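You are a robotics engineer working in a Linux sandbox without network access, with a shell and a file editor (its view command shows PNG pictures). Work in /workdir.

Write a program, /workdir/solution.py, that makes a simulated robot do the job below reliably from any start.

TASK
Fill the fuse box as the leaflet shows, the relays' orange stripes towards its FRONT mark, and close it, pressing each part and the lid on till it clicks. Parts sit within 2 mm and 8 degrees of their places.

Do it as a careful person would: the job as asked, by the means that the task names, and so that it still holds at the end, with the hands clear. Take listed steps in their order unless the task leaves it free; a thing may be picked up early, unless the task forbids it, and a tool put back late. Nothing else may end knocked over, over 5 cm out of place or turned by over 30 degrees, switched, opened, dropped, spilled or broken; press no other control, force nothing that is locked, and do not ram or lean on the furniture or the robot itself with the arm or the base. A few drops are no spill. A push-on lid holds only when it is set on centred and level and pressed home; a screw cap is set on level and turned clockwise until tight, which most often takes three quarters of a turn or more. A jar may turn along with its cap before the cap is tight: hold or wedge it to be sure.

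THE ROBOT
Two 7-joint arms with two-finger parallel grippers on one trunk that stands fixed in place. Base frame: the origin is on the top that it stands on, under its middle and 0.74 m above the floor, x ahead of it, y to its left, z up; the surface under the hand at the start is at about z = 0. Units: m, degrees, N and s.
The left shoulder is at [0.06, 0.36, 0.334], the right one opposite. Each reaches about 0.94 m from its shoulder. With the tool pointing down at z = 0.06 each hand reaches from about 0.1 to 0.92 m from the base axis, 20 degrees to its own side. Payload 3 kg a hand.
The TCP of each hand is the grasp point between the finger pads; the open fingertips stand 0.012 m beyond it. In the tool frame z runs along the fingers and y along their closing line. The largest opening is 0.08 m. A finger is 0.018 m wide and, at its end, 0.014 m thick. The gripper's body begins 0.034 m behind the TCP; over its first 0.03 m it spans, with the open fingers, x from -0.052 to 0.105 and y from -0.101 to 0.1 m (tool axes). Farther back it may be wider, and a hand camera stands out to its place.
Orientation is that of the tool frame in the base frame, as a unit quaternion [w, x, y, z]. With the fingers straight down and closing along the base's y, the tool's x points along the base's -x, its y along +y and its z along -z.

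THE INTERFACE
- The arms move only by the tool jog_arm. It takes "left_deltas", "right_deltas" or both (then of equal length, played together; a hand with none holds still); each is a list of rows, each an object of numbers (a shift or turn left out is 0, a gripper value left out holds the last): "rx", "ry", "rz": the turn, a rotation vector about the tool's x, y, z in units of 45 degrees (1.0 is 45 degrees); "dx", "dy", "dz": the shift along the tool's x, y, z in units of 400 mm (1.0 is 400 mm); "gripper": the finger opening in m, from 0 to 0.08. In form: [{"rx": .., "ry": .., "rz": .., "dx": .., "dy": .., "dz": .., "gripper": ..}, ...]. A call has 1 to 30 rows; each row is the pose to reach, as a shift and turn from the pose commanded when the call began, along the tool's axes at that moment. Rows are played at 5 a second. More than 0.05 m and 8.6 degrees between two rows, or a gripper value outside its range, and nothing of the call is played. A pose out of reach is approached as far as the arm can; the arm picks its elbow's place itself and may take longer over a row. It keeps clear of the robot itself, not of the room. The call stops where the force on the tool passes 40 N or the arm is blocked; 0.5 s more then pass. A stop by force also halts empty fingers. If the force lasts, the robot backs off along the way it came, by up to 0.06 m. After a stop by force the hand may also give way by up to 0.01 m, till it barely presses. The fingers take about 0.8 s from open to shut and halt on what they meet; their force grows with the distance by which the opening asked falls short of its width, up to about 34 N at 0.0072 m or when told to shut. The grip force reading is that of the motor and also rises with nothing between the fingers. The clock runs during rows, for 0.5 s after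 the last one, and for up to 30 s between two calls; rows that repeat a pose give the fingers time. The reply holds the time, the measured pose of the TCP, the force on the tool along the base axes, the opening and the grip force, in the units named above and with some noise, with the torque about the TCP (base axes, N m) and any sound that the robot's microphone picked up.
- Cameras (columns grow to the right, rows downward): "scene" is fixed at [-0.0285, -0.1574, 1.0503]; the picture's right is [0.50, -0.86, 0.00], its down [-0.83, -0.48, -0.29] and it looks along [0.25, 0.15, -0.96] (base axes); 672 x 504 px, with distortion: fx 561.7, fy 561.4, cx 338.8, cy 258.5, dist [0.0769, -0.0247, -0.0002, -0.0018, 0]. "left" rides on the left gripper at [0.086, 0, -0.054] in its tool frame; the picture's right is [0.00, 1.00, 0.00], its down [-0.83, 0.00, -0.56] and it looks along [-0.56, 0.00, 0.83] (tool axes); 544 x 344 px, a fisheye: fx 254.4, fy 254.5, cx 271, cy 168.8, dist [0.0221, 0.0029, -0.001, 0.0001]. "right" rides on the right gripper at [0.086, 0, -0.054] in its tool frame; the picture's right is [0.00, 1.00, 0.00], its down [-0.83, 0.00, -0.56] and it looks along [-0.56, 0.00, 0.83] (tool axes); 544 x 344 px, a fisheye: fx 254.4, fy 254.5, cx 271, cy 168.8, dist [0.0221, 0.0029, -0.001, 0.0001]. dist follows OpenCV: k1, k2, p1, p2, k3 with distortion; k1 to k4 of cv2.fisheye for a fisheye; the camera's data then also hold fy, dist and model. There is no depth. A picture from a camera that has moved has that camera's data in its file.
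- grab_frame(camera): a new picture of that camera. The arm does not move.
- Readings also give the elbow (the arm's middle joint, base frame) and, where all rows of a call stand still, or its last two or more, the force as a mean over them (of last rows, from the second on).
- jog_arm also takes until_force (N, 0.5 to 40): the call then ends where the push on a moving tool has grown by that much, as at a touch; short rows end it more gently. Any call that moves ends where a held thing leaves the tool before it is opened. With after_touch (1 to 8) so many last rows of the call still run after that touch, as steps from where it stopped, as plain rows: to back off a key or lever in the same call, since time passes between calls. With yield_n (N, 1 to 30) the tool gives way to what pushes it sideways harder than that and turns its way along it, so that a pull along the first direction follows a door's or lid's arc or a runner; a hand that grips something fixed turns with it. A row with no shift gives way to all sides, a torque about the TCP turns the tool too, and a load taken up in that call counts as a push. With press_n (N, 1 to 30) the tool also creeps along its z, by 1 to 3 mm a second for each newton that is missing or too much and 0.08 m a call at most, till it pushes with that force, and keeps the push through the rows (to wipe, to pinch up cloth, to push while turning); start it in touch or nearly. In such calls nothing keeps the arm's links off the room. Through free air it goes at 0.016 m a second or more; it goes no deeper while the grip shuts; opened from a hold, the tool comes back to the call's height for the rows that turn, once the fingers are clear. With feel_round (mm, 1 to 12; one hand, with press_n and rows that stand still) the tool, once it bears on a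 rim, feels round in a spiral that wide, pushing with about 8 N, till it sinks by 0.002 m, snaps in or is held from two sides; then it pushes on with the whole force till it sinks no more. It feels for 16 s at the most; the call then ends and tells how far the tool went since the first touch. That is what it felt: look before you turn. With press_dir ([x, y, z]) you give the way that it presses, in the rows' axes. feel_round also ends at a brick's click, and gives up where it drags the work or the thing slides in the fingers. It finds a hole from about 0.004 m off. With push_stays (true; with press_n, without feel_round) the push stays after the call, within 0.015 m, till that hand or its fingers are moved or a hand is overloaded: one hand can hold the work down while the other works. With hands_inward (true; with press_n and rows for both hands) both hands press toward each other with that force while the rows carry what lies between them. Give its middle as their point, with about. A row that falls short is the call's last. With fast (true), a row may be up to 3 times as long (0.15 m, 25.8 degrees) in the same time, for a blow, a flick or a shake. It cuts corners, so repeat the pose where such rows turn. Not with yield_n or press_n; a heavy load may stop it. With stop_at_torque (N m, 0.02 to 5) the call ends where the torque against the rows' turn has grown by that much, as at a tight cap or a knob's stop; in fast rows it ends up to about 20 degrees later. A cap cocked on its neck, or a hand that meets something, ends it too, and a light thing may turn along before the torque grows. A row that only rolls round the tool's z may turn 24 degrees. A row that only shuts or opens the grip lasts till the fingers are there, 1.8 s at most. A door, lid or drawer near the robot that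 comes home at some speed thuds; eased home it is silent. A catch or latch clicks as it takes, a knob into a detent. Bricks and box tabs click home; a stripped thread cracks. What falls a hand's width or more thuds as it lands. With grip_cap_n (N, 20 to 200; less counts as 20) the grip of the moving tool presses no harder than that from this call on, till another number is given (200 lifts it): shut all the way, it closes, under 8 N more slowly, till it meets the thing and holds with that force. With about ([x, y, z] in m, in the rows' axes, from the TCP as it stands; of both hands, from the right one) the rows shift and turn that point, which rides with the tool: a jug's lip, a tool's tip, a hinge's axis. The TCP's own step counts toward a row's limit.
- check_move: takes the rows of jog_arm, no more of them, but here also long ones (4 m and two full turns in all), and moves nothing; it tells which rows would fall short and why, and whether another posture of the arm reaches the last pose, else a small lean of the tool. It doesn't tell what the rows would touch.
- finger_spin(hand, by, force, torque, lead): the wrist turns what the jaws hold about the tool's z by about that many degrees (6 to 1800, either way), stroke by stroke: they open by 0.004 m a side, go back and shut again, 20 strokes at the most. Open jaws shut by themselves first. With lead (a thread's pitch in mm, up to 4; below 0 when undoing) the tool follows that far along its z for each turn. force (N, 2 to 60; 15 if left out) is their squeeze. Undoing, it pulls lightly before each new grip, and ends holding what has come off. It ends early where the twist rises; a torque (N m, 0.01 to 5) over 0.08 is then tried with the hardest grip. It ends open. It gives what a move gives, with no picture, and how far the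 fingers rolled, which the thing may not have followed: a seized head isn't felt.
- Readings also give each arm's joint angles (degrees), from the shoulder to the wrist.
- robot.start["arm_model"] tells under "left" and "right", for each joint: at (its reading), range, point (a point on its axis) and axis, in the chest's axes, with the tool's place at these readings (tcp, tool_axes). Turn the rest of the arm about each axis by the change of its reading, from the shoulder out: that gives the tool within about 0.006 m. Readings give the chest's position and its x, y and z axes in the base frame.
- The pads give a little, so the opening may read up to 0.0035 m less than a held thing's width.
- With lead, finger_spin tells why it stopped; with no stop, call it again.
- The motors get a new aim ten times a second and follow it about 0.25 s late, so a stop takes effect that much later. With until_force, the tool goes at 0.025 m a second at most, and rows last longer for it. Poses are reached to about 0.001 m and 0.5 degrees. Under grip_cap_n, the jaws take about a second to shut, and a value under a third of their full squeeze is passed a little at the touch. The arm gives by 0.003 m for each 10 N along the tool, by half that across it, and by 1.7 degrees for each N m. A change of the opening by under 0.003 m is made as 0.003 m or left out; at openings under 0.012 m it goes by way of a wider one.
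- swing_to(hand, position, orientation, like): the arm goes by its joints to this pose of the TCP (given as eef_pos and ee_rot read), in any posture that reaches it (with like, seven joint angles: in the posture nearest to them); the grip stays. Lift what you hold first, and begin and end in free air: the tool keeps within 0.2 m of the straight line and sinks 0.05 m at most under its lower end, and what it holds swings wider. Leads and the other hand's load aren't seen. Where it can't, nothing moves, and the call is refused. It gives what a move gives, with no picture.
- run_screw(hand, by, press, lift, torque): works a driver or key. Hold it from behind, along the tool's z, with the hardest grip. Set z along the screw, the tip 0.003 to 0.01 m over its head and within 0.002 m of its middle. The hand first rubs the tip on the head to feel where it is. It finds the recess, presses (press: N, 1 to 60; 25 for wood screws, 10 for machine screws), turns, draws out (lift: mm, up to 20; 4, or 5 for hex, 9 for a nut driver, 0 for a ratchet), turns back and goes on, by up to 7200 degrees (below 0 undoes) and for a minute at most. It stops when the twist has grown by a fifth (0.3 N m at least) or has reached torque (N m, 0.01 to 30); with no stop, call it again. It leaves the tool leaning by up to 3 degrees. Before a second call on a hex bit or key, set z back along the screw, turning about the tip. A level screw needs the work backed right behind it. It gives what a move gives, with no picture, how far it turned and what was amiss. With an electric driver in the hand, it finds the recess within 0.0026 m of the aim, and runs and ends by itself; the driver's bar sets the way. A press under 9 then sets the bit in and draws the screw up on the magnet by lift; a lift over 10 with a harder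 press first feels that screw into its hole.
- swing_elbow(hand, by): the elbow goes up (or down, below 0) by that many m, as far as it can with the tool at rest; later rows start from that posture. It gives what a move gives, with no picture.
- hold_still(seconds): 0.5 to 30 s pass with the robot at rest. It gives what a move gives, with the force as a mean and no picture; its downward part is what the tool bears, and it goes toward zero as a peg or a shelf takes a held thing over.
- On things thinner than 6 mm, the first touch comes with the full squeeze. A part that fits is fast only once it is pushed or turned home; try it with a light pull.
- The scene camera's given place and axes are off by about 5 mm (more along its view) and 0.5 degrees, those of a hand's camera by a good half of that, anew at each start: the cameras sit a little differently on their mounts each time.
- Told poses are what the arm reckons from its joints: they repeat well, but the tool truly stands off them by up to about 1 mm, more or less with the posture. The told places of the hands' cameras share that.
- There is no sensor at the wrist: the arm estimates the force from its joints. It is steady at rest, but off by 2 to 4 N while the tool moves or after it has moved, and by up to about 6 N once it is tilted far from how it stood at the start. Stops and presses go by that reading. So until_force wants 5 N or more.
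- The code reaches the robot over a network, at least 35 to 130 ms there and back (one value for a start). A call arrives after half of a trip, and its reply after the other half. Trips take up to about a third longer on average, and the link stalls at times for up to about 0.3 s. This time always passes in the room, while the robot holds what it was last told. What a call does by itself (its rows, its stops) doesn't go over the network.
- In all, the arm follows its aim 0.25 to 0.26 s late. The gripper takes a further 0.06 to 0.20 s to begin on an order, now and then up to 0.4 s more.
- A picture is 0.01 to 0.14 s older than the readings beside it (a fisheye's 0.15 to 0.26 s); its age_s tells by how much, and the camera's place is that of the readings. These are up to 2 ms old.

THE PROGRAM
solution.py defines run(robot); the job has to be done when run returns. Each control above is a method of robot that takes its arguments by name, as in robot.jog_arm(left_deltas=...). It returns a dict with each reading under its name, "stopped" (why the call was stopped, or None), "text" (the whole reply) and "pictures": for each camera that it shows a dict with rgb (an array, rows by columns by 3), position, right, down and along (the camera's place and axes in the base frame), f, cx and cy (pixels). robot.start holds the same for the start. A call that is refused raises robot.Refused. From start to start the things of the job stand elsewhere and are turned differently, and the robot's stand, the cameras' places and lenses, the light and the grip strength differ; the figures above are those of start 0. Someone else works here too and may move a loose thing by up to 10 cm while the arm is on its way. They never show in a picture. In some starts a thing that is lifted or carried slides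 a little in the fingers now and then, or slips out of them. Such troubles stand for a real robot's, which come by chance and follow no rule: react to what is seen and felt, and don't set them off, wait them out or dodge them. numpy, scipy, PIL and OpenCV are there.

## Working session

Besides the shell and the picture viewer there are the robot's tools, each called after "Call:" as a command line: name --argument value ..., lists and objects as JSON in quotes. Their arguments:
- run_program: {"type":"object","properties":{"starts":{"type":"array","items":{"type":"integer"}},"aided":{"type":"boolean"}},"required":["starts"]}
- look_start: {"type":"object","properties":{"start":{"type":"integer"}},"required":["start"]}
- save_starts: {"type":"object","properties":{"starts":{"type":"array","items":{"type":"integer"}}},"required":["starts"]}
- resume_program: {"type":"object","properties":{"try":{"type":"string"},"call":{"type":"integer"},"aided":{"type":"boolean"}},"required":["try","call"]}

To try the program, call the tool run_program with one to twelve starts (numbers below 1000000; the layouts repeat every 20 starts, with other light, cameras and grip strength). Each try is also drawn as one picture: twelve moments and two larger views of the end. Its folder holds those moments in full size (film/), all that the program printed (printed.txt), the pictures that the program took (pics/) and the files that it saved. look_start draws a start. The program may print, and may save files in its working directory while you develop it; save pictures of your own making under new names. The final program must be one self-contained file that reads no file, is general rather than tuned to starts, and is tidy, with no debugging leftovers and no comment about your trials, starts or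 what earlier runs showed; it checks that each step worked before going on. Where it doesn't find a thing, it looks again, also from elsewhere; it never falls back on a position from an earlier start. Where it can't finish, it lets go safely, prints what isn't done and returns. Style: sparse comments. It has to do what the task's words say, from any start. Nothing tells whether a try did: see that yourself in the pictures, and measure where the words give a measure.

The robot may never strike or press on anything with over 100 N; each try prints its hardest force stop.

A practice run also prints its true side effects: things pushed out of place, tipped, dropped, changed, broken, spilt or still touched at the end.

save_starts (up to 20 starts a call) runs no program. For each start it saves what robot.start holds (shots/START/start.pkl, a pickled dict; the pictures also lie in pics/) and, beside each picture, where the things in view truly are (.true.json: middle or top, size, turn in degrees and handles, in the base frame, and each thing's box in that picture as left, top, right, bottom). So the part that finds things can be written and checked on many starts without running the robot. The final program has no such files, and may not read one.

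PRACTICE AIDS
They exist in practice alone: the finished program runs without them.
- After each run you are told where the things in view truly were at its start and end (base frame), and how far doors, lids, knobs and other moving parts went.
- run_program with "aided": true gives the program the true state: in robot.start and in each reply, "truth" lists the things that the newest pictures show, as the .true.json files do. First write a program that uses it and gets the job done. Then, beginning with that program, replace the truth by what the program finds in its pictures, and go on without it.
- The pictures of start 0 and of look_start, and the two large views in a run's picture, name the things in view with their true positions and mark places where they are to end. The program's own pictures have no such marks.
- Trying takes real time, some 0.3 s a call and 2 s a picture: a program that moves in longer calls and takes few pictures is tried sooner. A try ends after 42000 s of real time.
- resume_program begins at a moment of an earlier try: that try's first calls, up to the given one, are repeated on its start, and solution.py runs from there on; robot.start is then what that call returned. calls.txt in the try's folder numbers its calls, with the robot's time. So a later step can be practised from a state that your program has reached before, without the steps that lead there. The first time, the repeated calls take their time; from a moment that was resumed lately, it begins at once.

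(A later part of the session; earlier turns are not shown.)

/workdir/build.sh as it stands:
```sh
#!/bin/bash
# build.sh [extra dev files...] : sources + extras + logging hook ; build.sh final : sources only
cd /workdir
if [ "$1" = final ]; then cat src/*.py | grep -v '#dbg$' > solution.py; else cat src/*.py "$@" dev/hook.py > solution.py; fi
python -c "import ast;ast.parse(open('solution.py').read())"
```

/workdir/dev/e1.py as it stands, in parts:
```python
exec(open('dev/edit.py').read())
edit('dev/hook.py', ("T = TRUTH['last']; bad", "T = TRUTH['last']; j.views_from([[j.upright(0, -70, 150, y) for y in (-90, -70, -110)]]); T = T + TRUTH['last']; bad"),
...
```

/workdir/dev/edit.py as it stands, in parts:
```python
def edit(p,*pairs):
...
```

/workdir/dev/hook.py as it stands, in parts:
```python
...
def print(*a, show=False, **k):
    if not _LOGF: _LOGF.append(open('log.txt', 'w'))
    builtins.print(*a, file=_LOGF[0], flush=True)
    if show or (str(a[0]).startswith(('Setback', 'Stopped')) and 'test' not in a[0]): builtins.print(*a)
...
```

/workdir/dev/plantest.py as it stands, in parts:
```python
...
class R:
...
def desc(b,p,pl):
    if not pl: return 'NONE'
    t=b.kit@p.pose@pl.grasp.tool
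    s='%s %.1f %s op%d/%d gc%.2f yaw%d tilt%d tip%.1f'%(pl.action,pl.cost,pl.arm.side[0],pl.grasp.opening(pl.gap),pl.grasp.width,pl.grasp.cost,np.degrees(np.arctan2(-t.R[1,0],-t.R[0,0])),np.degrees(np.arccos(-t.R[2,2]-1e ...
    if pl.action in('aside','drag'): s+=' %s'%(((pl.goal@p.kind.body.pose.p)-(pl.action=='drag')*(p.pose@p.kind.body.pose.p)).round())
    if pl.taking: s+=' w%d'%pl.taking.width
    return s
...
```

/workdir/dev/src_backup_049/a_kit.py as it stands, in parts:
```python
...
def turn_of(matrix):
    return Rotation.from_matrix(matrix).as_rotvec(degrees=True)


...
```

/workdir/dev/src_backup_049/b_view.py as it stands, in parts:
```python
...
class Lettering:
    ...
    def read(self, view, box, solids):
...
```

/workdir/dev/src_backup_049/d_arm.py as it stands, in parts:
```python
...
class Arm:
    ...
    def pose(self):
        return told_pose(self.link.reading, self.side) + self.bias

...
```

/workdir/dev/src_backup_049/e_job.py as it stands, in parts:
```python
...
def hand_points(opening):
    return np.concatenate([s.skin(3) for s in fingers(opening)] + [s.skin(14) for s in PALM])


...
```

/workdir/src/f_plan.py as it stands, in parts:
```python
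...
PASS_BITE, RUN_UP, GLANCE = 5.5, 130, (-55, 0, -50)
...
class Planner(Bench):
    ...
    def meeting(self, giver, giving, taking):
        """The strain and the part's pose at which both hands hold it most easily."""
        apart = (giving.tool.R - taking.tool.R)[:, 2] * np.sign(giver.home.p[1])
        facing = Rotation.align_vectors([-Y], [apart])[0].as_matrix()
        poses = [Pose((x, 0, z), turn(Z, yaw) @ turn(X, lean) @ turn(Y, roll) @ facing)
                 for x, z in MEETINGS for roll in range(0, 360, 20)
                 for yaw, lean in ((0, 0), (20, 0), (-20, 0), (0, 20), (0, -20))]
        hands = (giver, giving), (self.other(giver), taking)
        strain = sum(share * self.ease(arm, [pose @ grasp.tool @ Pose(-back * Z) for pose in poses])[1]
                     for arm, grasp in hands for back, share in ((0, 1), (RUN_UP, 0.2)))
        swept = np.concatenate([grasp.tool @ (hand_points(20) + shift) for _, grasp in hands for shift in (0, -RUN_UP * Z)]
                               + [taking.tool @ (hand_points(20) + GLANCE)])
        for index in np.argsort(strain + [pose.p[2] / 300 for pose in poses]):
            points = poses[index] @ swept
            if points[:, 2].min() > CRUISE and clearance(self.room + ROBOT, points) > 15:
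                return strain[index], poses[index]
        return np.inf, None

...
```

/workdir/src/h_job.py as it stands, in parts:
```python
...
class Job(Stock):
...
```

```bash
cd /workdir && sed -i "s/    if pl.taking: s+=' w%d'%pl.taking.width/    if pl.taking: s+=' w%d z%d tilts %s'%(pl.taking.width,pl.meeting.p[2],[int(np.degrees(np.arccos(-(pl.meeting@q.tool).R[2,2]))) for q in (pl.grasp,pl.taking)])/" dev/plantest.py && (timeout 1500 python -u dev/plantest.py 0 1 2 3 4 5 6 7 8 9 > /tmp/p1.txt 2>&1 &) ; timeout 570 python -u dev/plantest.py 10 11 12 13 14 15 16 17 18 19 > /tmp/p2.txt 2>&1; cat /tmp/p1.txt /tmp/p2.txt
```

```text
0 blue blade f drag 0.0 l op12/0 gc0.00 yaw0 tilt0 tip17.0 [16.  0.  0.] 78s
0 green cartri aside 3.1 l op22/14 gc0.50 yaw-71 tilt0 tip19.0 [175. 160.  18.] 42s
0 green cartri pass 1.9 l op22/14 gc0.43 yaw-131 tilt0 tip15.5 w12 z140 tilts [54, 54] 2s
0 red cartridg pass 2.2 r op22/14 gc0.56 yaw-153 tilt0 tip19.0 w12 z140 tilts [54, 54] 3s
0 blue blade f pass 4.4 l op27/19 gc1.27 yaw-46 tilt0 tip12.8 w5 z140 tilts [48, 48] 1s
0 r0.9 r0.9 r0.9 r0.9 r1.0 l1.0 l1.0 l1.0 l1.0 l1.5 l1.3 l1.1 l1.0 l1.3 l1.0 l1.0 r0.8
1 yellow blade aside 6.0 l op24/19 gc1.04 yaw-144 tilt15 tip12.8 [175. 235.  14.] 56s
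1 green blade  aside 6.4 l op27/19 gc1.19 yaw-104 tilt0 tip12.8 [175. 160.  14.] 16s
1 blue micro r aside 4.9 r op41/36 gc0.91 yaw-129 tilt0 tip15.5 [150. 185.  20.] 47s
1 blue micro r pass 1.7 r op30/22 gc0.36 yaw-9 tilt0 tip15.5 w22 z140 tilts [48, 48] 2s
1 yellow blade pass 3.6 r op27/19 gc1.27 yaw-144 tilt0 tip12.8 w5 z140 tilts [48, 48] 1s
1 green blade  pass 3.6 r op27/19 gc1.27 yaw45 tilt0 tip12.8 w5 z140 tilts [48, 48] 1s
1 r0.9 r0.9 r0.9 r0.9 r1.0 r1.0 l1.0 l1.0 l1.0 l1.0 l1.7 l1.2 l1.1 l1.3 l1.0 l1.1 r0.8
2 red blade fu drag 0.3 l op12/0 gc0.33 yaw-149 tilt0 tip17.0 [ 21. -12.   0.] 52s
2 black cube r aside 3.0 r op36/28 gc0.53 yaw-179 tilt30 tip26.5 [175. 210.  36.] 9s
2 pink cartrid pass 2.2 l op22/14 gc0.54 yaw-93 tilt0 tip19.0 w14 z140 tilts [54, 54] 6s
2 red blade fu fit 3.0 l op13/5 gc0.98 yaw0 tilt30 tip25.5 0s
2 orange blade fit 3.5 r op27/19 gc1.33 yaw90 tilt30 tip25.5 1s
2 red blade fu aside 5.9 l op27/19 gc0.72 yaw133 tilt0 tip12.8 [175. 160.  15.] 14s
2 red blade fu pass 4.1 l op27/19 gc1.27 yaw43 tilt0 tip12.8 w5 z140 tilts [48, 48] 2s
2 r0.9 r0.9 l1.2 r1.6 r2.4 r1.0 r1.0 r1.4 l1.1 l1.1 r2.4 l2.2 l1.5 l2.2 l2.2 r1.6
3 yellow blade aside 5.9 l op27/19 gc1.03 yaw-79 tilt0 tip12.8 [175. 160.  14.] 128s
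3 blue micro r aside 4.1 r op41/36 gc1.03 yaw132 tilt0 tip15.5 [175. 235.  20.] 54s
3 blue micro r pass 1.7 r op30/22 gc0.36 yaw42 tilt0 tip15.5 w22 z140 tilts [48, 48] 2s
10 pink cartrid pass 2.1 l op22/14 gc0.56 yaw-159 tilt0 tip19.0 w12 z140 tilts [54, 54] 6s
10 r0.9 r0.9 r1.5 r0.9 r1.1 r0.9 r1.0 r1.0 l1.0 l1.0 r1.0 r1.0 r1.1 r1.0 l1.2 r1.0 l1.0 l1.0 r0.8
11 blue cartrid pass 2.1 l op22/14 gc0.56 yaw0 tilt0 tip19.0 w12 z140 tilts [54, 54] 4s
11 brown blade  aside 5.6 l op27/19 gc0.87 yaw-99 tilt0 tip12.8 [175. 185.  14.] 10s
11 brown blade  pass 3.6 r op27/19 gc1.27 yaw50 tilt0 tip12.8 w5 z180 tilts [67, 29] 1s
11 r0.9 r0.9 r0.9 r0.9 r0.9 l0.9 r1.0 l1.0 l1.0 l1.0 l1.2 l1.1 l1.0 l1.0 l1.0 l1.0 l1.0 l0.8
12 yellow blade aside 6.3 l op22/19 gc1.02 yaw-20 tilt0 tip12.8 [175. 185.  14.] 29s
12 blue blade f aside 5.9 l op22/19 gc0.80 yaw-104 tilt0 tip12.8 [175. 235.  14.] 9s
12 blue blade f pass 3.6 l op27/19 gc1.27 yaw45 tilt0 tip12.8 w5 z180 tilts [67, 29] 1s
12 yellow blade pass 3.6 l op27/19 gc1.27 yaw39 tilt0 tip12.8 w5 z180 tilts [67, 29] 1s
12 blue blade f aside 5.9 l op27/19 gc1.02 yaw-89 tilt0 tip12.8 [175. 160.  14.] 9s
12 blue blade f pass 3.6 r op27/19 gc1.27 yaw60 tilt0 tip12.8 w5 z180 tilts [67, 29] 1s
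12 r0.9 r0.9 r0.9 r0.9 r0.9 l0.9 r1.0 l1.0 l1.0 l1.0 l1.0 l1.2 l1.0 l1.0 l1.0 l1.0 r0.8
13 yellow blade aside 6.4 l op27/19 gc1.16 yaw-32 tilt15 tip12.8 [175. 235.  14.] 22s
13 blue cartrid pass 2.2 l op22/14 gc0.56 yaw-94 tilt0 tip19.0 w12 z140 tilts [54, 54] 4s
13 red blade fu fit 2.5 l op13/5 gc0.98 yaw0 tilt30 tip25.5 0s
13 yellow blade pass 3.6 r op27/19 gc1.27 yaw-2 tilt0 tip12.8 w5 z180 tilts [67, 29] 1s
13 r0.9 r0.9 r2.0 r0.9 r1.0 l1.0 r1.0 l1.0 l1.0 l1.0 l1.3 l1.1 l1.0 l1.0 l1.0 l1.1 l0.8
14 blue blade f drag 0.8 l op12/0 gc0.80 yaw-179 tilt20 tip17.0 [24. 24.  0.] 41s
14 blue blade f pass 4.1 r op22/19 gc1.27 yaw118 tilt0 tip12.8 w5 z180 tilts [67, 29] 1s
14 r0.9 r0.9 r0.9 r0.9 r1.0 l0.9 l1.0 l1.0 l1.0 l1.0 l1.0 l1.0 l1.0 l1.0 l1.0 l1.0 l1.0 l1.0 l0.8
15 brown blade  aside 6.3 l op24/19 gc1.11 yaw-100 tilt0 tip12.8 [175. 160.  14.] 18s
15 brown blade  pass 3.6 r op27/19 gc1.27 yaw-40 tilt0 tip12.8 w5 z180 tilts [67, 29] 1s
15 blue blade f aside 5.3 l op27/19 gc0.72 yaw30 tilt0 tip12.8 [175. 160.  14.] 9s
15 blue blade f pass 3.6 r op27/19 gc1.27 yaw30 tilt0 tip12.8 w5 z140 tilts [48, 48] 1s
15 r0.9 r0.9 r2.0 r0.9 r1.0 l1.0 r1.0 l1.0 l1.0 l1.0 l1.0 l1.7 l1.3 l1.1 l1.0 l1.3 l1.0 r0.8
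16 green blade  drag 0.0 l op12/0 gc0.00 yaw-89 tilt0 tip17.0 [9. 5. 0.] 86s
16 green blade  drag 0.7 l op12/0 gc0.67 yaw-74 tilt0 tip17.0 [ 29. -17.   0.] 46s
16 blue blade f drag 1.1 r op12/0 gc1.13 yaw-179 tilt20 tip17.0 [23.  6.  0.] 51s
16 blue blade f aside 5.9 l op27/19 gc1.02 yaw-16 tilt0 tip12.8 [175. 160.  14.] 11s
16 blue micro r aside 3.4 l op44/36 gc0.75 yaw-100 tilt0 tip15.5 [175. 235.  19.] 35s
16 blue micro r pass 1.7 r op30/22 gc0.36 yaw-130 tilt0 tip15.5 w22 z140 tilts [48, 48] 2s
16 red blade fu pass 3.6 l op27/19 gc1.27 yaw-178 tilt0 tip12.8 w5 z180 tilts [67, 29] 1s
16 green blade  aside 5.3 l op27/19 gc0.72 yaw133 tilt0 tip12.8 [175. 235.  14.] 12s
16 green blade  pass 3.6 r op27/19 gc1.27 yaw43 tilt0 tip12.8 w5 z180 tilts [67, 29] 1s
16 blue blade f pass 3.6 r op27/19 gc1.27 yaw43 tilt0 tip12.8 w5 z180 tilts [67, 29] 1s
16 r0.9 r0.9 r1.2 r0.9 r0.9 r1.0 r1.0 l1.0 l1.0 l1.0 r1.1 r1.2 l1.2 l1.0 l1.0 l0.8
17 pink cartrid pass 2.1 l op22/14 gc0.56 yaw-78 tilt0 tip19.0 w12 z140 tilts [54, 54] 7s
17 blue blade f aside 6.3 l op22/19 gc1.02 yaw10 tilt0 tip12.8 [175. 160.  14.] 9s
17 blue blade f pass 3.6 r op27/19 gc1.27 yaw40 tilt0 tip12.8 w5 z180 tilts [67, 29] 1s
17 r0.9 r0.9 r1.1 r1.1 r1.3 l0.9 l1.0 l1.0 l1.0 l1.0 l1.1 l1.4 l1.0 l1.0 l1.6 l1.0 l1.1 l0.8
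```

```bash
cd /workdir && cat > dev/exp_twist.py <<'E'

_plan_drag, TWISTED = Job.plan_drag, set()
def plan_drag(self, part, solids, twists=(0,)):
    if part not in TWISTED:
        TWISTED.add(part)
        plan = _plan_drag(self, part, solids, (45, -45, 20, -20))
        if plan:
            print("TWIST", part.name, turn_of(plan.goal.R @ part.pose.R.T)[2].round(), plan.goal.p, plan.goal.R[:, 2])
            return plan
    return _plan_drag(self, part, solids, twists)
Job.plan_drag = plan_drag
E
./build.sh dev/exp_twist.py; timeout 560 python -u dev/plantest.py 18 19 > /tmp/p2.txt 2>&1; sleep 200; tail -n +24 /tmp/p1.txt; cat /tmp/p2.txt; awk 'length>120' src/*.py | grep -v '#dbg$'
```

```text
3 blue micro r pass 1.7 r op30/22 gc0.36 yaw42 tilt0 tip15.5 w22 z140 tilts [48, 48] 2s
3 blue micro r aside 3.6 r op44/36 gc0.86 yaw62 tilt0 tip15.5 [175. 235.  20.] 35s
3 blue micro r pass 1.7 r op30/22 gc0.36 yaw2 tilt0 tip15.5 w22 z140 tilts [48, 48] 2s
3 yellow blade pass 3.6 r op27/19 gc1.27 yaw40 tilt0 tip12.8 w5 z140 tilts [48, 48] 1s
3 r0.9 r0.9 r2.0 r1.0 r1.0 l1.0 l1.0 l1.0 l1.0 l1.7 l1.3 l1.1 l1.3 l1.0 l1.0 l1.1 l0.8
4 green cartri pass 2.1 l op22/14 gc0.56 yaw-122 tilt0 tip19.0 w12 z140 tilts [54, 54] 5s
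4 r0.9 r0.9 r0.9 r0.9 r1.0 l0.9 l1.0 l1.0 l1.0 l1.0 l1.0 l1.0 l1.0 l1.0 l1.0 l1.0 l1.0 l1.0 l0.8
5 r0.9 r0.9 r0.9 r0.9 r1.0 l1.0 r1.0 l1.0 l1.0 l1.0 l1.0 l1.7 l1.2 l1.1 l1.0 l1.3 l1.0 l1.0 l1.1 r0.8
6 red cartridg pass 2.2 l op22/14 gc0.56 yaw-89 tilt0 tip19.0 w12 z140 tilts [54, 54] 7s
6 r0.9 r0.9 r0.9 r0.9 r0.9 l0.9 r1.0 l1.0 l1.0 l1.0 l1.2 l1.1 l1.0 l1.0 l1.0 l1.0 l1.0 l1.0 l0.8
7 green cartri pass 2.1 l op22/14 gc0.56 yaw-161 tilt0 tip19.0 w12 z140 tilts [54, 54] 2s
7 pink cartrid pass 2.1 l op22/14 gc0.56 yaw-122 tilt0 tip19.0 w12 z140 tilts [54, 54] 6s
7 r0.9 r0.9 r0.9 r0.9 r0.9 r0.9 l1.0 l1.0 l1.0 r1.1 r1.2 l1.2 l1.0 l1.0 l1.0 l1.0 l1.0 l0.8
8 blue blade f drag 1.9 l op12/0 gc1.47 yaw75 tilt20 tip17.0 [24.  0.  0.] 35s
8 blue blade f pass 4.4 l op27/19 gc1.27 yaw171 tilt0 tip12.8 w5 z180 tilts [67, 29] 1s
8 r0.9 r0.9 r0.9 r0.9 r1.0 l1.0 r1.0 l1.0 l1.0 l1.0 l1.0 l1.7 l1.3 l1.1 l1.0 l1.3 l1.0 l1.0 l0.8
9 orange blade pass 2.8 l op27/19 gc0.85 yaw-93 tilt0 tip7.0 w5 z180 tilts [90, 90] 9s
9 r1.0 r0.9 r0.9 r0.9 r1.0 l1.0 r1.0 l1.0 l1.0 l1.0 l1.0 l1.7 l1.3 l1.0 l1.3 l1.0 l1.0 l1.1 r0.8
18 yellow blade drag 1.2 l op12/0 gc1.20 yaw-90 tilt0 tip17.0 [23. -6.  0.] 98s
18 yellow blade drag 0.0 l op12/0 gc0.00 yaw-75 tilt0 tip17.0 [ -0. -34.   0.] 39s
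18 yellow blade aside 5.7 l op24/19 gc0.84 yaw-74 tilt0 tip12.8 [175. 235.  14.] 15s
18 orange blade pass 2.3 l op13/5 gc0.62 yaw-59 tilt0 tip7.0 w5 z180 tilts [89, 90] 11s
18 yellow blade pass 3.6 l op27/19 gc1.27 yaw45 tilt0 tip12.8 w5 z180 tilts [74, 41] 1s
18 r0.9 r0.9 r0.9 r0.9 r1.1 r0.9 r1.0 r1.0 r1.0 l1.0 l1.0 r1.0 r1.0 l1.2 r1.0 l1.0 l1.0 r0.8
19 red blade fu drag 2.2 l op12/0 gc1.47 yaw29 tilt20 tip5.0 [15. -4.  0.] 19s
19 red blade fu aside 7.3 l op27/19 gc1.43 yaw34 tilt15 tip0.8 [175. 185.  15.] 18s
19 blue blade f drag 0.0 l op12/0 gc0.00 yaw179 tilt0 tip17.0 [14. -8.  0.] 31s
19 red blade fu pass 3.6 r op27/19 gc1.27 yaw-25 tilt0 tip12.8 w5 z180 tilts [67, 29] 1s
19 blue blade f aside 6.4 l op27/19 gc0.73 yaw-31 tilt0 tip12.8 [175. 210.  14.] 8s
19 blue blade f pass 3.8 r op27/19 gc1.27 yaw-1 tilt0 tip12.8 w5 z180 tilts [67, 29] 1s
19 r0.9 l0.9 r1.1 l0.9 l1.3 l0.9 l1.0 l1.0 l1.0 l1.0 l1.1 l1.0 l1.0 l1.0 l1.2 l1.0 l1.6 l0.8
        swept = np.concatenate([grasp.tool @ (hand_points(20) + shift) for _, grasp in hands for shift in (0, -RUN_UP * Z)]
```

```bash
cd /workdir && python - <<'E'
exec(open('dev/edit.py').read())
edit('src/f_plan.py',
(('        swept = np.concatenate','        for index in np.argsort(strain +'),
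'''        stations = [(taking, GLANCE), *product((giving, taking), (0, -RUN_UP * Z))]
        swept = np.concatenate([grasp.tool @ (hand_points(20) + shift) for grasp, shift in stations])
'''))
E
./build.sh dev/exp_twist.py; python dev/plantest.py 4
```

```text
4 green cartri pass 2.1 l op22/14 gc0.56 yaw-122 tilt0 tip19.0 w12 z140 tilts [54, 54] 4s
4 r0.9 r0.9 r0.9 r0.9 r1.0 l0.9 l1.0 l1.0 l1.0 l1.0 l1.0 l1.0 l1.0 l1.0 l1.0 l1.0 l1.0 l1.0 l0.8
```

Call:
run_program --starts '[482,498,496,481]' --aided true

```text
start 482: the program ran to its end; ended at 1519 s after 850 calls; force stops 3, the hardest at 40 N; side effects: none; picture: runs/050_start482/film.png
truly, at the start (base frame, m): black cube relay middle [0.247, 0.275, 0.031], turned -90.0 degrees; grey cube relay middle [0.317, 0.275, 0.031], turned -90.0 degrees; black cube relay middle [0.177, 0.275, 0.031], turned -90.0 degrees; blue micro relay middle [0.317, 0.208, 0.031], turned -90.0 degrees; white micro relay middle [0.177, 0.208, 0.031], turned -90.0 degrees; blue micro relay middle [0.247, 0.208, 0.031], turned -90.0 degrees; green cartridge fuse middle [0.382, -0.142, 0.023], turned -90.0 degrees; pink cartridge fuse middle [0.313, -0.109, 0.018], turned -3.0 degrees; yellow cartridge fuse middle [0.382, -0.188, 0.023], turned -90.0 degrees; blue cartridge fuse middle [0.332, -0.21, 0.023], turned -90.0 degrees; red cartridge fuse middle [0.332, -0.165, 0.023], turned -90.0 degrees; red blade fuse middle [0.271, -0.132, 0.015], turned 136.0 degrees; blue blade fuse middle [0.177, -0.184, 0.023], turned -90.0 degrees; orange blade fuse middle [0.252, -0.22, 0.023], turned -90.0 degrees; yellow blade fuse middle [0.177, -0.112, 0.023], turned -90.0 degrees; red blade fuse middle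 [0.177, -0.22, 0.023], turned -90.0 degrees
truly, at the end (base frame, m): black cube relay middle [0.247, 0.126, 0.045], turned -89.0 degrees; grey cube relay middle [0.247, 0.082, 0.045], turned -90.0 degrees; black cube relay middle [0.247, 0.038, 0.045], turned -89.0 degrees; blue micro relay middle [0.247, -0.054, 0.045], turned -90.0 degrees; white micro relay middle [0.247, -0.027, 0.045], turned -90.0 degrees; blue micro relay middle [0.247, 0.002, 0.045], turned -89.0 degrees; green cartridge fuse middle [0.206, 0.126, 0.052], turned -90.0 degrees; pink cartridge fuse middle [0.206, 0.083, 0.052], turned 90.0 degrees; yellow cartridge fuse middle [0.206, 0.039, 0.052], turned 90.0 degrees; blue cartridge fuse middle [0.206, -0.004, 0.052], turned -90.0 degrees; red cartridge fuse middle [0.206, -0.047, 0.052], turned -90.0 degrees; red blade fuse middle [0.168, 0.026, 0.049], turned 90.0 degrees; blue blade fuse middle [0.168, -0.055, 0.049], turned -90.0 degrees; orange blade fuse middle [0.168, 0.08, 0.049], turned -90.0 degrees; yellow blade fuse middle [0.168, 0.053, 0.049], turned -90.0 degrees; red blade fuse middle [0.168, 0.134, 0.049], turned -90.0 degrees
VERDICT [('blue blade fuse', array([   0.4, -162. ,    0.5]), 1, 0.0), ('green blade fuse', 'unseen'), ('brown blade fuse', 'unseen'), ('black lid', 'unseen')] [162.01   1.     1.  ]
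real 2884 cpu 228 views 100

start 498: the program ran to its end; ended at 1689 s after 921 calls; force stops 3, the hardest at 58 N; side effects: none; picture: runs/050_start498/film.png
truly, at the start (base frame, m): black cube relay middle [0.347, 0.325, 0.031], turned -90.0 degrees; grey cube relay middle [0.417, 0.325, 0.031], turned -90.0 degrees; black cube relay middle [0.277, 0.325, 0.031], turned -90.0 degrees; blue micro relay middle [0.417, 0.258, 0.031], turned -90.0 degrees; white micro relay middle [0.277, 0.258, 0.031], turned -90.0 degrees; blue micro relay middle [0.347, 0.258, 0.031], turned -90.0 degrees; green cartridge fuse middle [0.482, -0.092, 0.023], turned -90.0 degrees; pink cartridge fuse middle [0.432, -0.07, 0.023], turned -90.0 degrees; yellow cartridge fuse middle [0.482, -0.138, 0.023], turned -90.0 degrees; blue cartridge fuse middle [0.432, -0.16, 0.023], turned -90.0 degrees; red cartridge fuse middle [0.432, -0.115, 0.023], turned -90.0 degrees; red blade fuse middle [0.352, -0.098, 0.023], turned -90.0 degrees; blue blade fuse middle [0.277, -0.134, 0.023], turned -90.0 degrees; orange blade fuse middle [0.368, -0.197, 0.009], turned -150.0 degrees; yellow blade fuse middle [0.291, -0.042, 0.015], turned -80.0 degrees; red blade fuse middle [0.277, -0.17, 0.023], turned -90.0 degrees
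truly, at the end (base frame, m): black cube relay middle [0.349, 0.088, 0.045], turned -90.0 degrees; grey cube relay middle [0.349, 0.132, 0.045], turned -90.0 degrees; black cube relay middle [0.349, 0.176, 0.045], turned -90.0 degrees; blue micro relay middle [0.349, -0.003, 0.045], turned -90.0 degrees; white micro relay middle [0.349, 0.024, 0.045], turned -90.0 degrees; blue micro relay middle [0.349, 0.052, 0.045], turned -90.0 degrees; green cartridge fuse middle [0.308, 0.177, 0.052], turned -90.0 degrees; pink cartridge fuse middle [0.308, 0.134, 0.052], turned -90.0 degrees; yellow cartridge fuse middle [0.308, 0.09, 0.052], turned -90.0 degrees; blue cartridge fuse middle [0.308, 0.047, 0.052], turned -90.0 degrees; red cartridge fuse middle [0.308, 0.004, 0.052], turned -90.0 degrees; red blade fuse middle [0.27, 0.185, 0.049], turned -90.0 degrees; blue blade fuse middle [0.27, -0.004, 0.049], turned -90.0 degrees; orange blade fuse middle [0.27, 0.131, 0.049], turned -90.0 degrees; yellow blade fuse middle [0.27, 0.104, 0.049], turned -90.0 degrees; red blade fuse middle [0.27, 0.077, 0.049], turned -90.0 degrees
VERDICT [('blue blade fuse', array([   1. , -160.3,    0.5]), 0, 0.0), ('green blade fuse', 'unseen'), ('brown blade fuse', 'unseen'), ('black lid', 'unseen')] [160.34   1.     0.  ]
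real 3662 cpu 442 views 113

start 496: the program ran to its end; ended at 2347 s after 1214 calls; force stops 2, the hardest at 52 N; side effects: none; picture: runs/050_start496/film.png
truly, at the start (base frame, m): black cube relay middle [0.347, 0.275, 0.031], turned -90.0 degrees; grey cube relay middle [0.417, 0.275, 0.031], turned -90.0 degrees; black cube relay middle [0.277, 0.275, 0.031], turned -90.0 degrees; blue micro relay middle [0.405, 0.234, 0.02], turned -14.0 degrees; white micro relay middle [0.277, 0.208, 0.031], turned -90.0 degrees; blue micro relay middle [0.347, 0.208, 0.031], turned -90.0 degrees; green cartridge fuse middle [0.482, -0.142, 0.023], turned -90.0 degrees; pink cartridge fuse middle [0.432, -0.12, 0.023], turned -90.0 degrees; yellow cartridge fuse middle [0.482, -0.188, 0.023], turned -90.0 degrees; blue cartridge fuse middle [0.432, -0.21, 0.023], turned -90.0 degrees; red cartridge fuse middle [0.432, -0.165, 0.023], turned -90.0 degrees; red blade fuse middle [0.352, -0.148, 0.023], turned -90.0 degrees; blue blade fuse middle [0.292, -0.168, 0.015], turned -112.0 degrees; orange blade fuse middle [0.352, -0.22, 0.023], turned -90.0 degrees; yellow blade fuse middle [0.277, -0.112, 0.023], turned -90.0 degrees; red blade fuse middle [0.304, -0.222, 0.015], turned 3.0 degrees
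truly, at the end (base frame, m): black cube relay middle [0.348, 0.037, 0.045], turned -90.0 degrees; grey cube relay middle [0.348, 0.081, 0.045], turned -90.0 degrees; black cube relay middle [0.348, 0.125, 0.045], turned -89.0 degrees; blue micro relay middle [0.348, -0.055, 0.045], turned -90.0 degrees; white micro relay middle [0.348, -0.027, 0.045], turned -90.0 degrees; blue micro relay middle [0.348, 0.001, 0.045], turned -90.0 degrees; green cartridge fuse middle [0.307, 0.126, 0.052], turned -90.0 degrees; pink cartridge fuse middle [0.307, 0.083, 0.052], turned -90.0 degrees; yellow cartridge fuse middle [0.307, 0.039, 0.052], turned -90.0 degrees; blue cartridge fuse middle [0.307, -0.004, 0.052], turned -90.0 degrees; red cartridge fuse middle [0.307, -0.047, 0.052], turned -90.0 degrees; red blade fuse middle [0.269, 0.134, 0.049], turned -90.0 degrees; blue blade fuse middle [0.269, -0.055, 0.049], turned 90.0 degrees; orange blade fuse middle [0.269, 0.08, 0.049], turned -90.0 degrees; yellow blade fuse middle [0.269, 0.053, 0.049], turned -90.0 degrees; red blade fuse middle [0.269, 0.026, 0.049], turned 90.0 degrees
Setback: the fingers met something beside the green blade fuse.
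Setback: the fingers met something beside the green blade fuse.
Setback: a part slipped out of the fingers.
Setback: the fingers did not close on the blue blade fuse.
Setback: a part slipped out of the fingers.
Setback: the right hand was stopped on its way.
VERDICT [('blue blade fuse', array([   0.4, -161.9,    0.5]), 0, 0.0), ('green blade fuse', 'unseen'), ('brown blade fuse', 'unseen'), ('black lid', 'unseen')] [161.86   1.     1.  ]
real 4380 cpu 517 views 157

start 481: the program ran to its end; ended at 1928 s after 1002 calls; force stops 1, the hardest at 40 N; side effects: none; picture: runs/050_start481/film.png
truly, at the start (base frame, m): black cube relay middle [0.297, 0.225, 0.031], turned -90.0 degrees; grey cube relay middle [0.367, 0.225, 0.031], turned -90.0 degrees; black cube relay middle [0.227, 0.225, 0.031], turned -90.0 degrees; blue micro relay middle [0.388, 0.186, 0.02], turned -52.0 degrees; white micro relay middle [0.227, 0.158, 0.031], turned -90.0 degrees; blue micro relay middle [0.297, 0.158, 0.031], turned -90.0 degrees; green cartridge fuse middle [0.432, -0.192, 0.023], turned -90.0 degrees; pink cartridge fuse middle [0.382, -0.17, 0.023], turned -90.0 degrees; yellow cartridge fuse middle [0.432, -0.238, 0.023], turned -90.0 degrees; blue cartridge fuse middle [0.382, -0.26, 0.023], turned -90.0 degrees; red cartridge fuse middle [0.382, -0.215, 0.023], turned -90.0 degrees; red blade fuse middle [0.302, -0.198, 0.023], turned -90.0 degrees; blue blade fuse middle [0.227, -0.234, 0.023], turned -90.0 degrees; orange blade fuse middle [0.302, -0.27, 0.023], turned -90.0 degrees; yellow blade fuse middle [0.254, -0.162, 0.015], turned -148.0 degrees; red blade fuse middle [0.227, -0.27, 0.023], turned -90.0 degrees
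truly, at the end (base frame, m): black cube relay middle [0.297, -0.012, 0.045], turned -90.0 degrees; grey cube relay middle [0.297, 0.032, 0.045], turned -90.0 degrees; black cube relay middle [0.298, 0.076, 0.045], turned -90.0 degrees; blue micro relay middle [0.297, -0.104, 0.045], turned -90.0 degrees; white micro relay middle [0.297, -0.076, 0.045], turned -90.0 degrees; blue micro relay middle [0.297, -0.048, 0.045], turned -90.0 degrees; green cartridge fuse middle [0.257, 0.076, 0.052], turned -90.0 degrees; pink cartridge fuse middle [0.256, 0.033, 0.052], turned -90.0 degrees; yellow cartridge fuse middle [0.256, -0.01, 0.052], turned -90.0 degrees; blue cartridge fuse middle [0.256, -0.054, 0.052], turned -90.0 degrees; red cartridge fuse middle [0.256, -0.097, 0.052], turned -90.0 degrees; red blade fuse middle [0.219, 0.084, 0.049], turned -90.0 degrees; blue blade fuse middle [0.219, -0.105, 0.049], turned -90.0 degrees; orange blade fuse middle [0.219, 0.03, 0.049], turned -90.0 degrees; yellow blade fuse middle [0.218, 0.003, 0.049], turned 90.0 degrees; red blade fuse middle [0.219, -0.024, 0.049], turned -90.0 degrees
Setback: no free way for the left hand.
Setback: the fingers did not close on the green blade fuse.
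VERDICT [('blue blade fuse', array([   0.8, -162.3,    0.5]), 1, 0.0), ('green blade fuse', 'unseen'), ('brown blade fuse', 'unseen'), ('black lid', 'unseen')] [162.32   1.     0.  ]
real 3858 cpu 454 views 131
```

```bash
cd /workdir; for r in runs/050*; do echo == $r $(grep -c "^RESULT.*\*.*HOME" $r/log.txt); grep -n "^TWIST\|^PLAN.*\(drag\|aside\|pass\)\|Setback\|^find.*blade\|RESULT.*FAILED" $r/log.txt | cut -c1-190; done
```

```text
== runs/050_start481 20
72:find yellow blade fuse 12 [2362] (array([   6.35, -146.38,   14.5 ]), array([ 0.81,  0.58, -0.  ]), array([-0.58,  0.81,  0.  ]))
74:find green blade fuse 12 [2333] (array([  67.59, -128.33,   14.5 ]), array([ 0.97, -0.26, -0.  ]), array([ 0.26,  0.97, -0.  ]))
76:PLAN yellow blade fuse aside left 6.0
88:Setback: no free way for the left hand.
108:find yellow blade fuse 4 [2146, 2376] (array([   6.84, -146.13,   14.5 ]), array([ 0.81,  0.58, -0.  ]), array([-0.58,  0.81,  0.  ]))
109:TWIST yellow blade fuse 45.0 [  10.94 -157.56   14.5 ] [ 0.16  0.99 -0.  ]
111:PLAN yellow blade fuse drag left 0.0
144:find yellow blade fuse 4 [2044, 2258] (array([  11.75, -156.61,   14.5 ]), array([ 0.17,  0.99, -0.  ]), array([-0.99,  0.17,  0.  ]))
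146:PLAN yellow blade fuse aside left 6.1
169:PLAN green blade fuse aside left 6.4
185:Setback: the fingers did not close on the green blade fuse.
207:find green blade fuse 4 [1542, 1706] (array([  63.8 , -125.74,   14.5 ]), array([ 0.96, -0.26, -0.  ]), array([0.26, 0.96, 0.  ]))
208:TWIST green blade fuse 45.0 [  92.67 -138.18   14.5 ] [ 0.87  0.49 -0.  ]
210:PLAN green blade fuse drag left 0.0
252:find green blade fuse 4 [1781, 1956] (array([  74.73, -130.76,   14.5 ]), array([1.  , 0.09, 0.  ]), array([-0.09,  1.  , -0.  ]))
254:PLAN green blade fuse drag left 0.0
295:find green blade fuse 4 [1753, 1939] (array([  95.87, -137.33,   14.5 ]), array([1.  , 0.09, 0.  ]), array([-0.09,  1.  , -0.  ]))
297:PLAN green blade fuse aside left 6.0
509:PLAN blue micro relay aside right 4.9
531:PLAN blue micro relay pass right 1.7
910:PLAN yellow blade fuse pass left 3.8
1030:PLAN green blade fuse pass right 3.6
== runs/050_start482 20
71:find red blade fuse 12 [2702] (array([  71.27, -179.08,   14.5 ]), array([ 0.67, -0.74,  0.  ]), array([0.74, 0.67, 0.  ]))
72:TWIST red blade fuse 45.0 [  88.67 -170.78   14.5 ] [ 1.   -0.04  0.  ]
74:PLAN red blade fuse drag left 0.3
119:find red blade fuse 4 [1881, 2070] (array([  88.16, -173.58,   14.5 ]), array([ 0.98, -0.21,  0.  ]), array([ 0.21,  0.98, -0.  ]))
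198:PLAN black cube relay aside right 3.1
429:PLAN pink cartridge fuse pass left 2.2
779:PLAN red blade fuse aside left 5.9
801:PLAN red blade fuse pass left 4.2
== runs/050_start496 20
71:find red blade fuse 12 [2200] (array([ -11.48, -262.05,   14.5 ]), array([-1.  , -0.02, -0.  ]), array([-0.02,  1.  , -0.  ]))
73:find green blade fuse 12 [2125] (array([  54.81, -138.49,   14.5 ]), array([ 0.69, -0.73, -0.  ]), array([ 0.73,  0.69, -0.  ]))
75:find blue blade fuse 12 [2336] (array([ -11.75, -199.54,   14.5 ]), array([0.28, 0.96, 0.  ]), array([-0.96,  0.28, -0.  ]))
76:TWIST green blade fuse 45.0 [  79.88 -128.09   14.5 ] [ 1.   -0.03 -0.  ]
78:PLAN green blade fuse drag left 0.7
120:find green blade fuse 4 [1707, 1886] (array([  78.9 , -127.44,   14.5 ]), array([ 1.  , -0.04, -0.  ]), array([0.04, 1.  , 0.  ]))
122:PLAN green blade fuse aside left 5.3
140:Setback: the fingers met something beside the green blade fuse.
166:find green blade fuse 4 [1705, 1880] (array([  79.35, -127.48,   14.5 ]), array([ 1.  , -0.04, -0.  ]), array([0.04, 1.  , 0.  ]))
168:PLAN green blade fuse aside left 5.8
185:Setback: the fingers met something beside the green blade fuse.
210:find green blade fuse 4 [1730, 1909] (array([  79.47, -127.57,   14.5 ]), array([ 1.  , -0.04, -0.  ]), array([0.04, 1.  , 0.  ]))
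212:PLAN green blade fuse aside left 6.4
230:Setback: a part slipped out of the fingers.
256:find green blade fuse 4 [1582] (array([167.62,  54.79,  39.5 ]), array([ 0.63, -0.78,  0.  ]), array([0.78, 0.63, 0.  ]))
257:TWIST blue blade fuse 45.0 [   4.47 -188.02   14.5 ] [-0.48  0.88  0.  ]
259:PLAN blue blade fuse drag left 1.1
299:find blue blade fuse 4 [1964, 2156] (array([   3.19, -187.56,   14.5 ]), array([-0.44,  0.9 ,  0.  ]), array([-0.9 , -0.44, -0.  ]))
301:PLAN blue blade fuse aside left 5.9
316:Setback: the fingers did not close on the blue blade fuse.
342:find blue blade fuse 4 [1987, 2182] (array([   6.41, -192.91,   14.5 ]), array([-0.42,  0.91,  0.  ]), array([-0.91, -0.42, -0.  ]))
344:PLAN blue blade fuse aside left 6.1
554:PLAN blue micro relay aside left 3.4
579:PLAN blue micro relay pass right 1.7
1017:PLAN red blade fuse pass left 3.6
1036:Setback: a part slipped out of the fingers.
1059:find red blade fuse 4 [1180] (array([ 42.73, -52.09,  59.5 ]), array([-0.98, -0.21, -0.  ]), array([ 0.,  0., -1.]))
1061:PLAN red blade fuse aside left 5.1
1083:PLAN red blade fuse pass right 2.3
1106:Setback: the right hand was stopped on its way.
1136:find red blade fuse 4 [778, 854] (array([172.47, 242.13,  21.5 ]), array([ 0.01,  1.  , -0.  ]), array([-0., -0., -1.]))
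1138:PLAN red blade fuse pass right 2.3
1213:PLAN green blade fuse pass left 4.1
1331:PLAN blue blade fuse pass right 3.6
== runs/050_start498 20
73:find orange blade fuse 12 [836] (array([  60.67, -287.94,    0.  ]), array([ 0.,  0., -1.]), array([-0.52,  0.86,  0.  ]))
75:find yellow blade fuse 12 [2052] (array([ -17.76, -123.16,   14.5 ]), array([-0.25,  0.97, -0.  ]), array([ 0.97,  0.25, -0.  ]))
76:TWIST yellow blade fuse -45.0 [   9.97 -130.02   14.5 ] [ 0.51  0.86 -0.  ]
78:PLAN yellow blade fuse drag left 1.2
123:find yellow blade fuse 4 [2018, 2219] (array([   9.82, -128.59,   14.5 ]), array([0.5 , 0.87, 0.  ]), array([ 0.87, -0.5 , -0.  ]))
125:PLAN yellow blade fuse drag left 0.0
163:find yellow blade fuse 4 [2041, 2253] (array([  14.47, -141.44,   14.5 ]), array([0.5 , 0.87, 0.  ]), array([ 0.87, -0.5 , -0.  ]))
165:PLAN yellow blade fuse drag left 0.0
205:find yellow blade fuse 4 [1972, 2171] (array([  12.88, -150.02,   14.5 ]), array([0.5 , 0.87, 0.  ]), array([ 0.87, -0.5 , -0.  ]))
207:PLAN yellow blade fuse aside left 7.0
723:PLAN orange blade fuse pass left 2.2
803:PLAN yellow blade fuse pass left 3.6
```

```bash
cd /workdir && sed -n 1083,1108p runs/050_start496/log.txt | cut -c1-260; echo; sed -n 76,90p runs/050_start481/log.txt | cut -c1-200; for r in runs/050*; do echo == $r; grep -n "stopped" $r/log.txt | grep -v "as much as" | cut -c1-250; done
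```

```text
PLAN red blade fuse pass right 2.3
  896 1763s l jog6 p[477.9 272.6  91.4] r[-34.5  15.3 128.5] F[ 0  1 -2] w24.8 J[  5  10  10 148 107  15  43]  
  898 1766s l jog13 p[602.6 215.8 224.4] r[-43.5  11.3  70.2] F[ 0  1 -1] w24.8 J[  2   7   7 133  68  37  28]  
  899 1769s l swi0 p[622.1 359.7 429.6] r[ 0.2  0.1 -0.3] F[0 2 0] w24.8 J[ -2   0   2 104   0  76   0]  
  900 1770s l jog2 p[622.1 359.6 429.6] r[-0.3 -0.1  0.2] F[0 2 0] w24.8 J[ -2   0   2 104   0  76   0]  
  902 1776s r jog26 p[501.9 293.4  88.1] r[ 0.  -0.1 41.8] F[ 0 -2  1] w12.9 J[ 46  66  19  52 -19  64  21]  
  903 1777s r jog2 p[500.2 292.3  88.7] r[ 0.  -0.2 42.2] F[ 0 -1  0] w12.9 J[ 46  65  19  54 -19  64  21]  
  904 1778s r jog2 p[500.  292.   84.5] r[ 0.  -0.2 42.2] F[ 0 -1  1] w12.9 J[ 46  66  19  53 -19  63  21]  
  905 view 124
  906 1781s r jog6 p[474.  268.9  84. ] r[ 0.  -0.2 42.2] F[ 0 -1  2] w12.9 J[ 44  56  19  71 -20  56  24]  
  907 1782s r jog4 p[474.1 268.4  60.1] r[ 0.  -0.2 42.2] F[-2 -2  3] w12.9 J[ 44  59  19  70 -20  54  24]  
  908 view 125
first 0.33
measure red blade fuse flat q0.39 rough [-0.2 -0.  -0. ] [-0.  -0.   2.5] fine [-0.2  0.  -0. ] [-0.  -0.   2.3]
ends red blade fuse 0/0.39 -39/0.45
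  909 1785s r jog4 p[473.9 268.   43.6] r[-0.1 -0.1 44.6] F[-2 -1  2] w12.9 J[ 44  61  19  70 -21  53  22]  
  910 1788s r jog11 p[474.3 268.1  28. ] r[-0.1 -0.1 44.6] F[-1  0  2] w12.9 J[ 44  63  18  68 -21  52  21]  
  911 1789s r jog2 p[474.4 268.1  27.8] r[-0.1 -0.1 44.6] F[-1  0  2] w4.2 J[ 44  63  18  68 -21  52  21]  
held [-15.83  -0.     6.92] [-0.   90.06  0.  ]
  912 1792s r jog9 p[473.8 267.5  39.9] r[ 0.  -0.2 44.6] F[-2  0  2] w4.2 J[ 44  61  18  70 -21  52  21]  
CHECK 52 hand_over call 912
  913 1794s r jog6 p[474.2 267.4  91.8] r[ 0.   0.2 44.6] F[ 0 -1 -1] w4.2 J[ 43  56  20  71 -19  56  21]  
  915 1798s r jog16 p[353.4 -73.2 199.8] r[ 44.3 -20.1  79.5] F[ 2 -1 -3] w4.2 J[-78  32 108 160  34  23 -84] stopped in row 16 (right hand): the arm was blocked (forearm on something outside); the commanded pose is now  
Setback: the right hand was stopped on its way.
  916 1799s r jog5 p[352.8 -73.3 200.4] r[ 44.3 -20.1  79.5] F[ 2 -1 -3] w4.2 J[-78  32 108 160  34  23 -84] stopped in row 2 (right hand): the arm was blocked (forearm on something outside); the commanded pose is now t 
  917 1802s r swi0 p[352.8 -73.  200.5] r[ 44.4 -20.2  79.6] F[ 2 -1 -3] w4.2 J[ -95   17  128  157   58   35 -101]  

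PLAN yellow blade fuse aside left 6.0
  94 194s r jog14 p[394.   -6.5 229.5] r[ -1.6   0.8 115.2] F[-1  1  1] w79.9 J[ 52  -2  -5 138  -2  45 -67]  
  95 197s r swi0 p[ 568.9 -360.6  429. ] r[-0.1 -0.1 -0.2] F[0 1 1] w79.9 J[  1 -10  -1 115   0  74   0]  
  96 198s r jog2 p[ 569.4 -359.1  428.9] r[-0.1 -0.1  0. ] F[1 0 1] w79.9 J[  1 -10  -1 115   0  74   0]  
  check left hand would fall short: row 14 (row 14: the arm would meet the other arm; short by 0.014 m and 2.0 degrees; no clear posture r
  check left hand would fall short: row 14 (row 14: the arm would meet the other arm; short by 0.018 m and 3.0 degrees; no clear posture r
  check left hand would fall short: row 14 (row 14: the arm would meet the other arm; short by 0.017 m and 3.0 degrees; no clear posture r
  check left hand would fall short: row 14 (row 14: the arm would meet the other arm; short by 0.022 m and 3.0 degrees; no clear posture r
  check left hand would fall short: row 14 (row 14: the arm would meet the other arm; short by 0.021 m and 5.0 degrees; no clear posture r
  check left hand would fall short: row 14 (row 14: the arm would meet the other arm; short by 0.029 m and 5.0 degrees; no clear posture r
  check left hand would fall short: row 14 (row 14: the arm would meet the other arm; short by 0.014 m and 2.0 degrees; no clear posture r
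  check left hand would fall short: row 14 (row 14: the arm would meet the other arm; short by 0.018 m and 3.0 degrees; no clear posture r
Setback: no free way for the left hand.
  106 204s l jog21 p[275.3  -9.7 179.5] r[ 0.2  0.2 -0.2] F[0 1 2] w79.9 J[ 27  -6  33 150   6  35  55]  
  107 view 21
== runs/050_start481
504:  436 922s r jog6 p[296.6 -76.4  75.1] r[-0.1  0.3 89.8] F[ 0 -1  2] w0.0 J[ 45   6   5 161  -3  13 -38] stopped in row 5 (right hand): the force on the tool passed its limit at 40 N (the readings are from after the ['heard: snap']
== runs/050_start482
259:  240 465s l jog6 p[247.8  39.   75.1] r[ -0.4  -0.4 -89.8] F[0 0 0] w0.0 J[ 54   7   5 161  -2  12 -29] stopped in row 3 (left hand): the force on the tool passed its limit at 40 N (the readings are from after the  ['heard: snap']
303:  274 521s r jog6 p[247.9   2.6  75.7] r[-0.3  0.1 90.6] F[ 2 -1  1] w0.0 J[ 39  11  20 154 -14  16 -17] stopped in row 3 (right hand): the force on the tool passed its limit at 40 N (the readings are from after the ['heard: snap']
389:  337 637s r jog6 p[247.4 -54.8  75.4] r[-0.1 -0.1 90.2] F[1 0 1] w0.0 J[ 32   6  24 163 -12  12 -24] stopped in row 5 (right hand): the force on the tool passed its limit at 40 N (the readings are from after the ['heard: snap']
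== runs/050_start496
773:  655 1312s l jog6 p[306.6  41.4  75.5] r[ -0.   -0.  -90.2] F[ 0  1 -1] w0.0 J[ 31  10  19 155 -13  16 -29] stopped in row 3 (left hand): the force on the tool passed its limit at 40 N (the readings are from after the  ['heard: snap']
1105:  915 1798s r jog16 p[353.4 -73.2 199.8] r[ 44.3 -20.1  79.5] F[ 2 -1 -3] w4.2 J[-78  32 108 160  34  23 -84] stopped in row 16 (right hand): the arm was blocked (forearm on something outside); the commanded pose is now  
1106:Setback: the right hand was stopped on its way.
1107:  916 1799s r jog5 p[352.8 -73.3 200.4] r[ 44.3 -20.1  79.5] F[ 2 -1 -3] w4.2 J[-78  32 108 160  34  23 -84] stopped in row 2 (right hand): the arm was blocked (forearm on something outside); the commanded pose is now t 
1326:  1096 2139s l jog6 p[267.7 -27.3  70.1] r[-0.5 -0.7 -0.1] F[1 2 0] w4.6 J[ 36  16  22 148 -21  18  77] stopped in row 4 (left hand): the force on the tool passed its limit at 52 N (the readings are from after the  ['heard: snap']
== runs/050_start498
673:  556 1038s r jog6 p[269.1 184.8  71.5] r[   0.7    0.5 -179.9] F[-1 -3 -1] w4.6 J[  56   30   12  120  -13   31 -102] stopped in row 4 (right hand): the force on the tool passed its limit at 58 N (the readings are from after the 
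921:  755 1401s l jog6 p[269.5  76.7  72.6] r[-0.1 -0.5  0. ] F[0 0 0] w10.1 J[ 43   5   9 164  -6  10  58] stopped in row 5 (left hand): the force on the tool passed its limit at 40 N (the readings are from after the  ['heard: snap']
965:  790 1463s r jog6 p[269.3  49.4  73.6] r[   0.4    0.5 -179.8] F[-2 -3  0] w0.0 J[  41   17   20  144  -17   20 -105] stopped in row 3 (right hand): the force on the tool passed its limit at 40 N (the readings are from after the 
```

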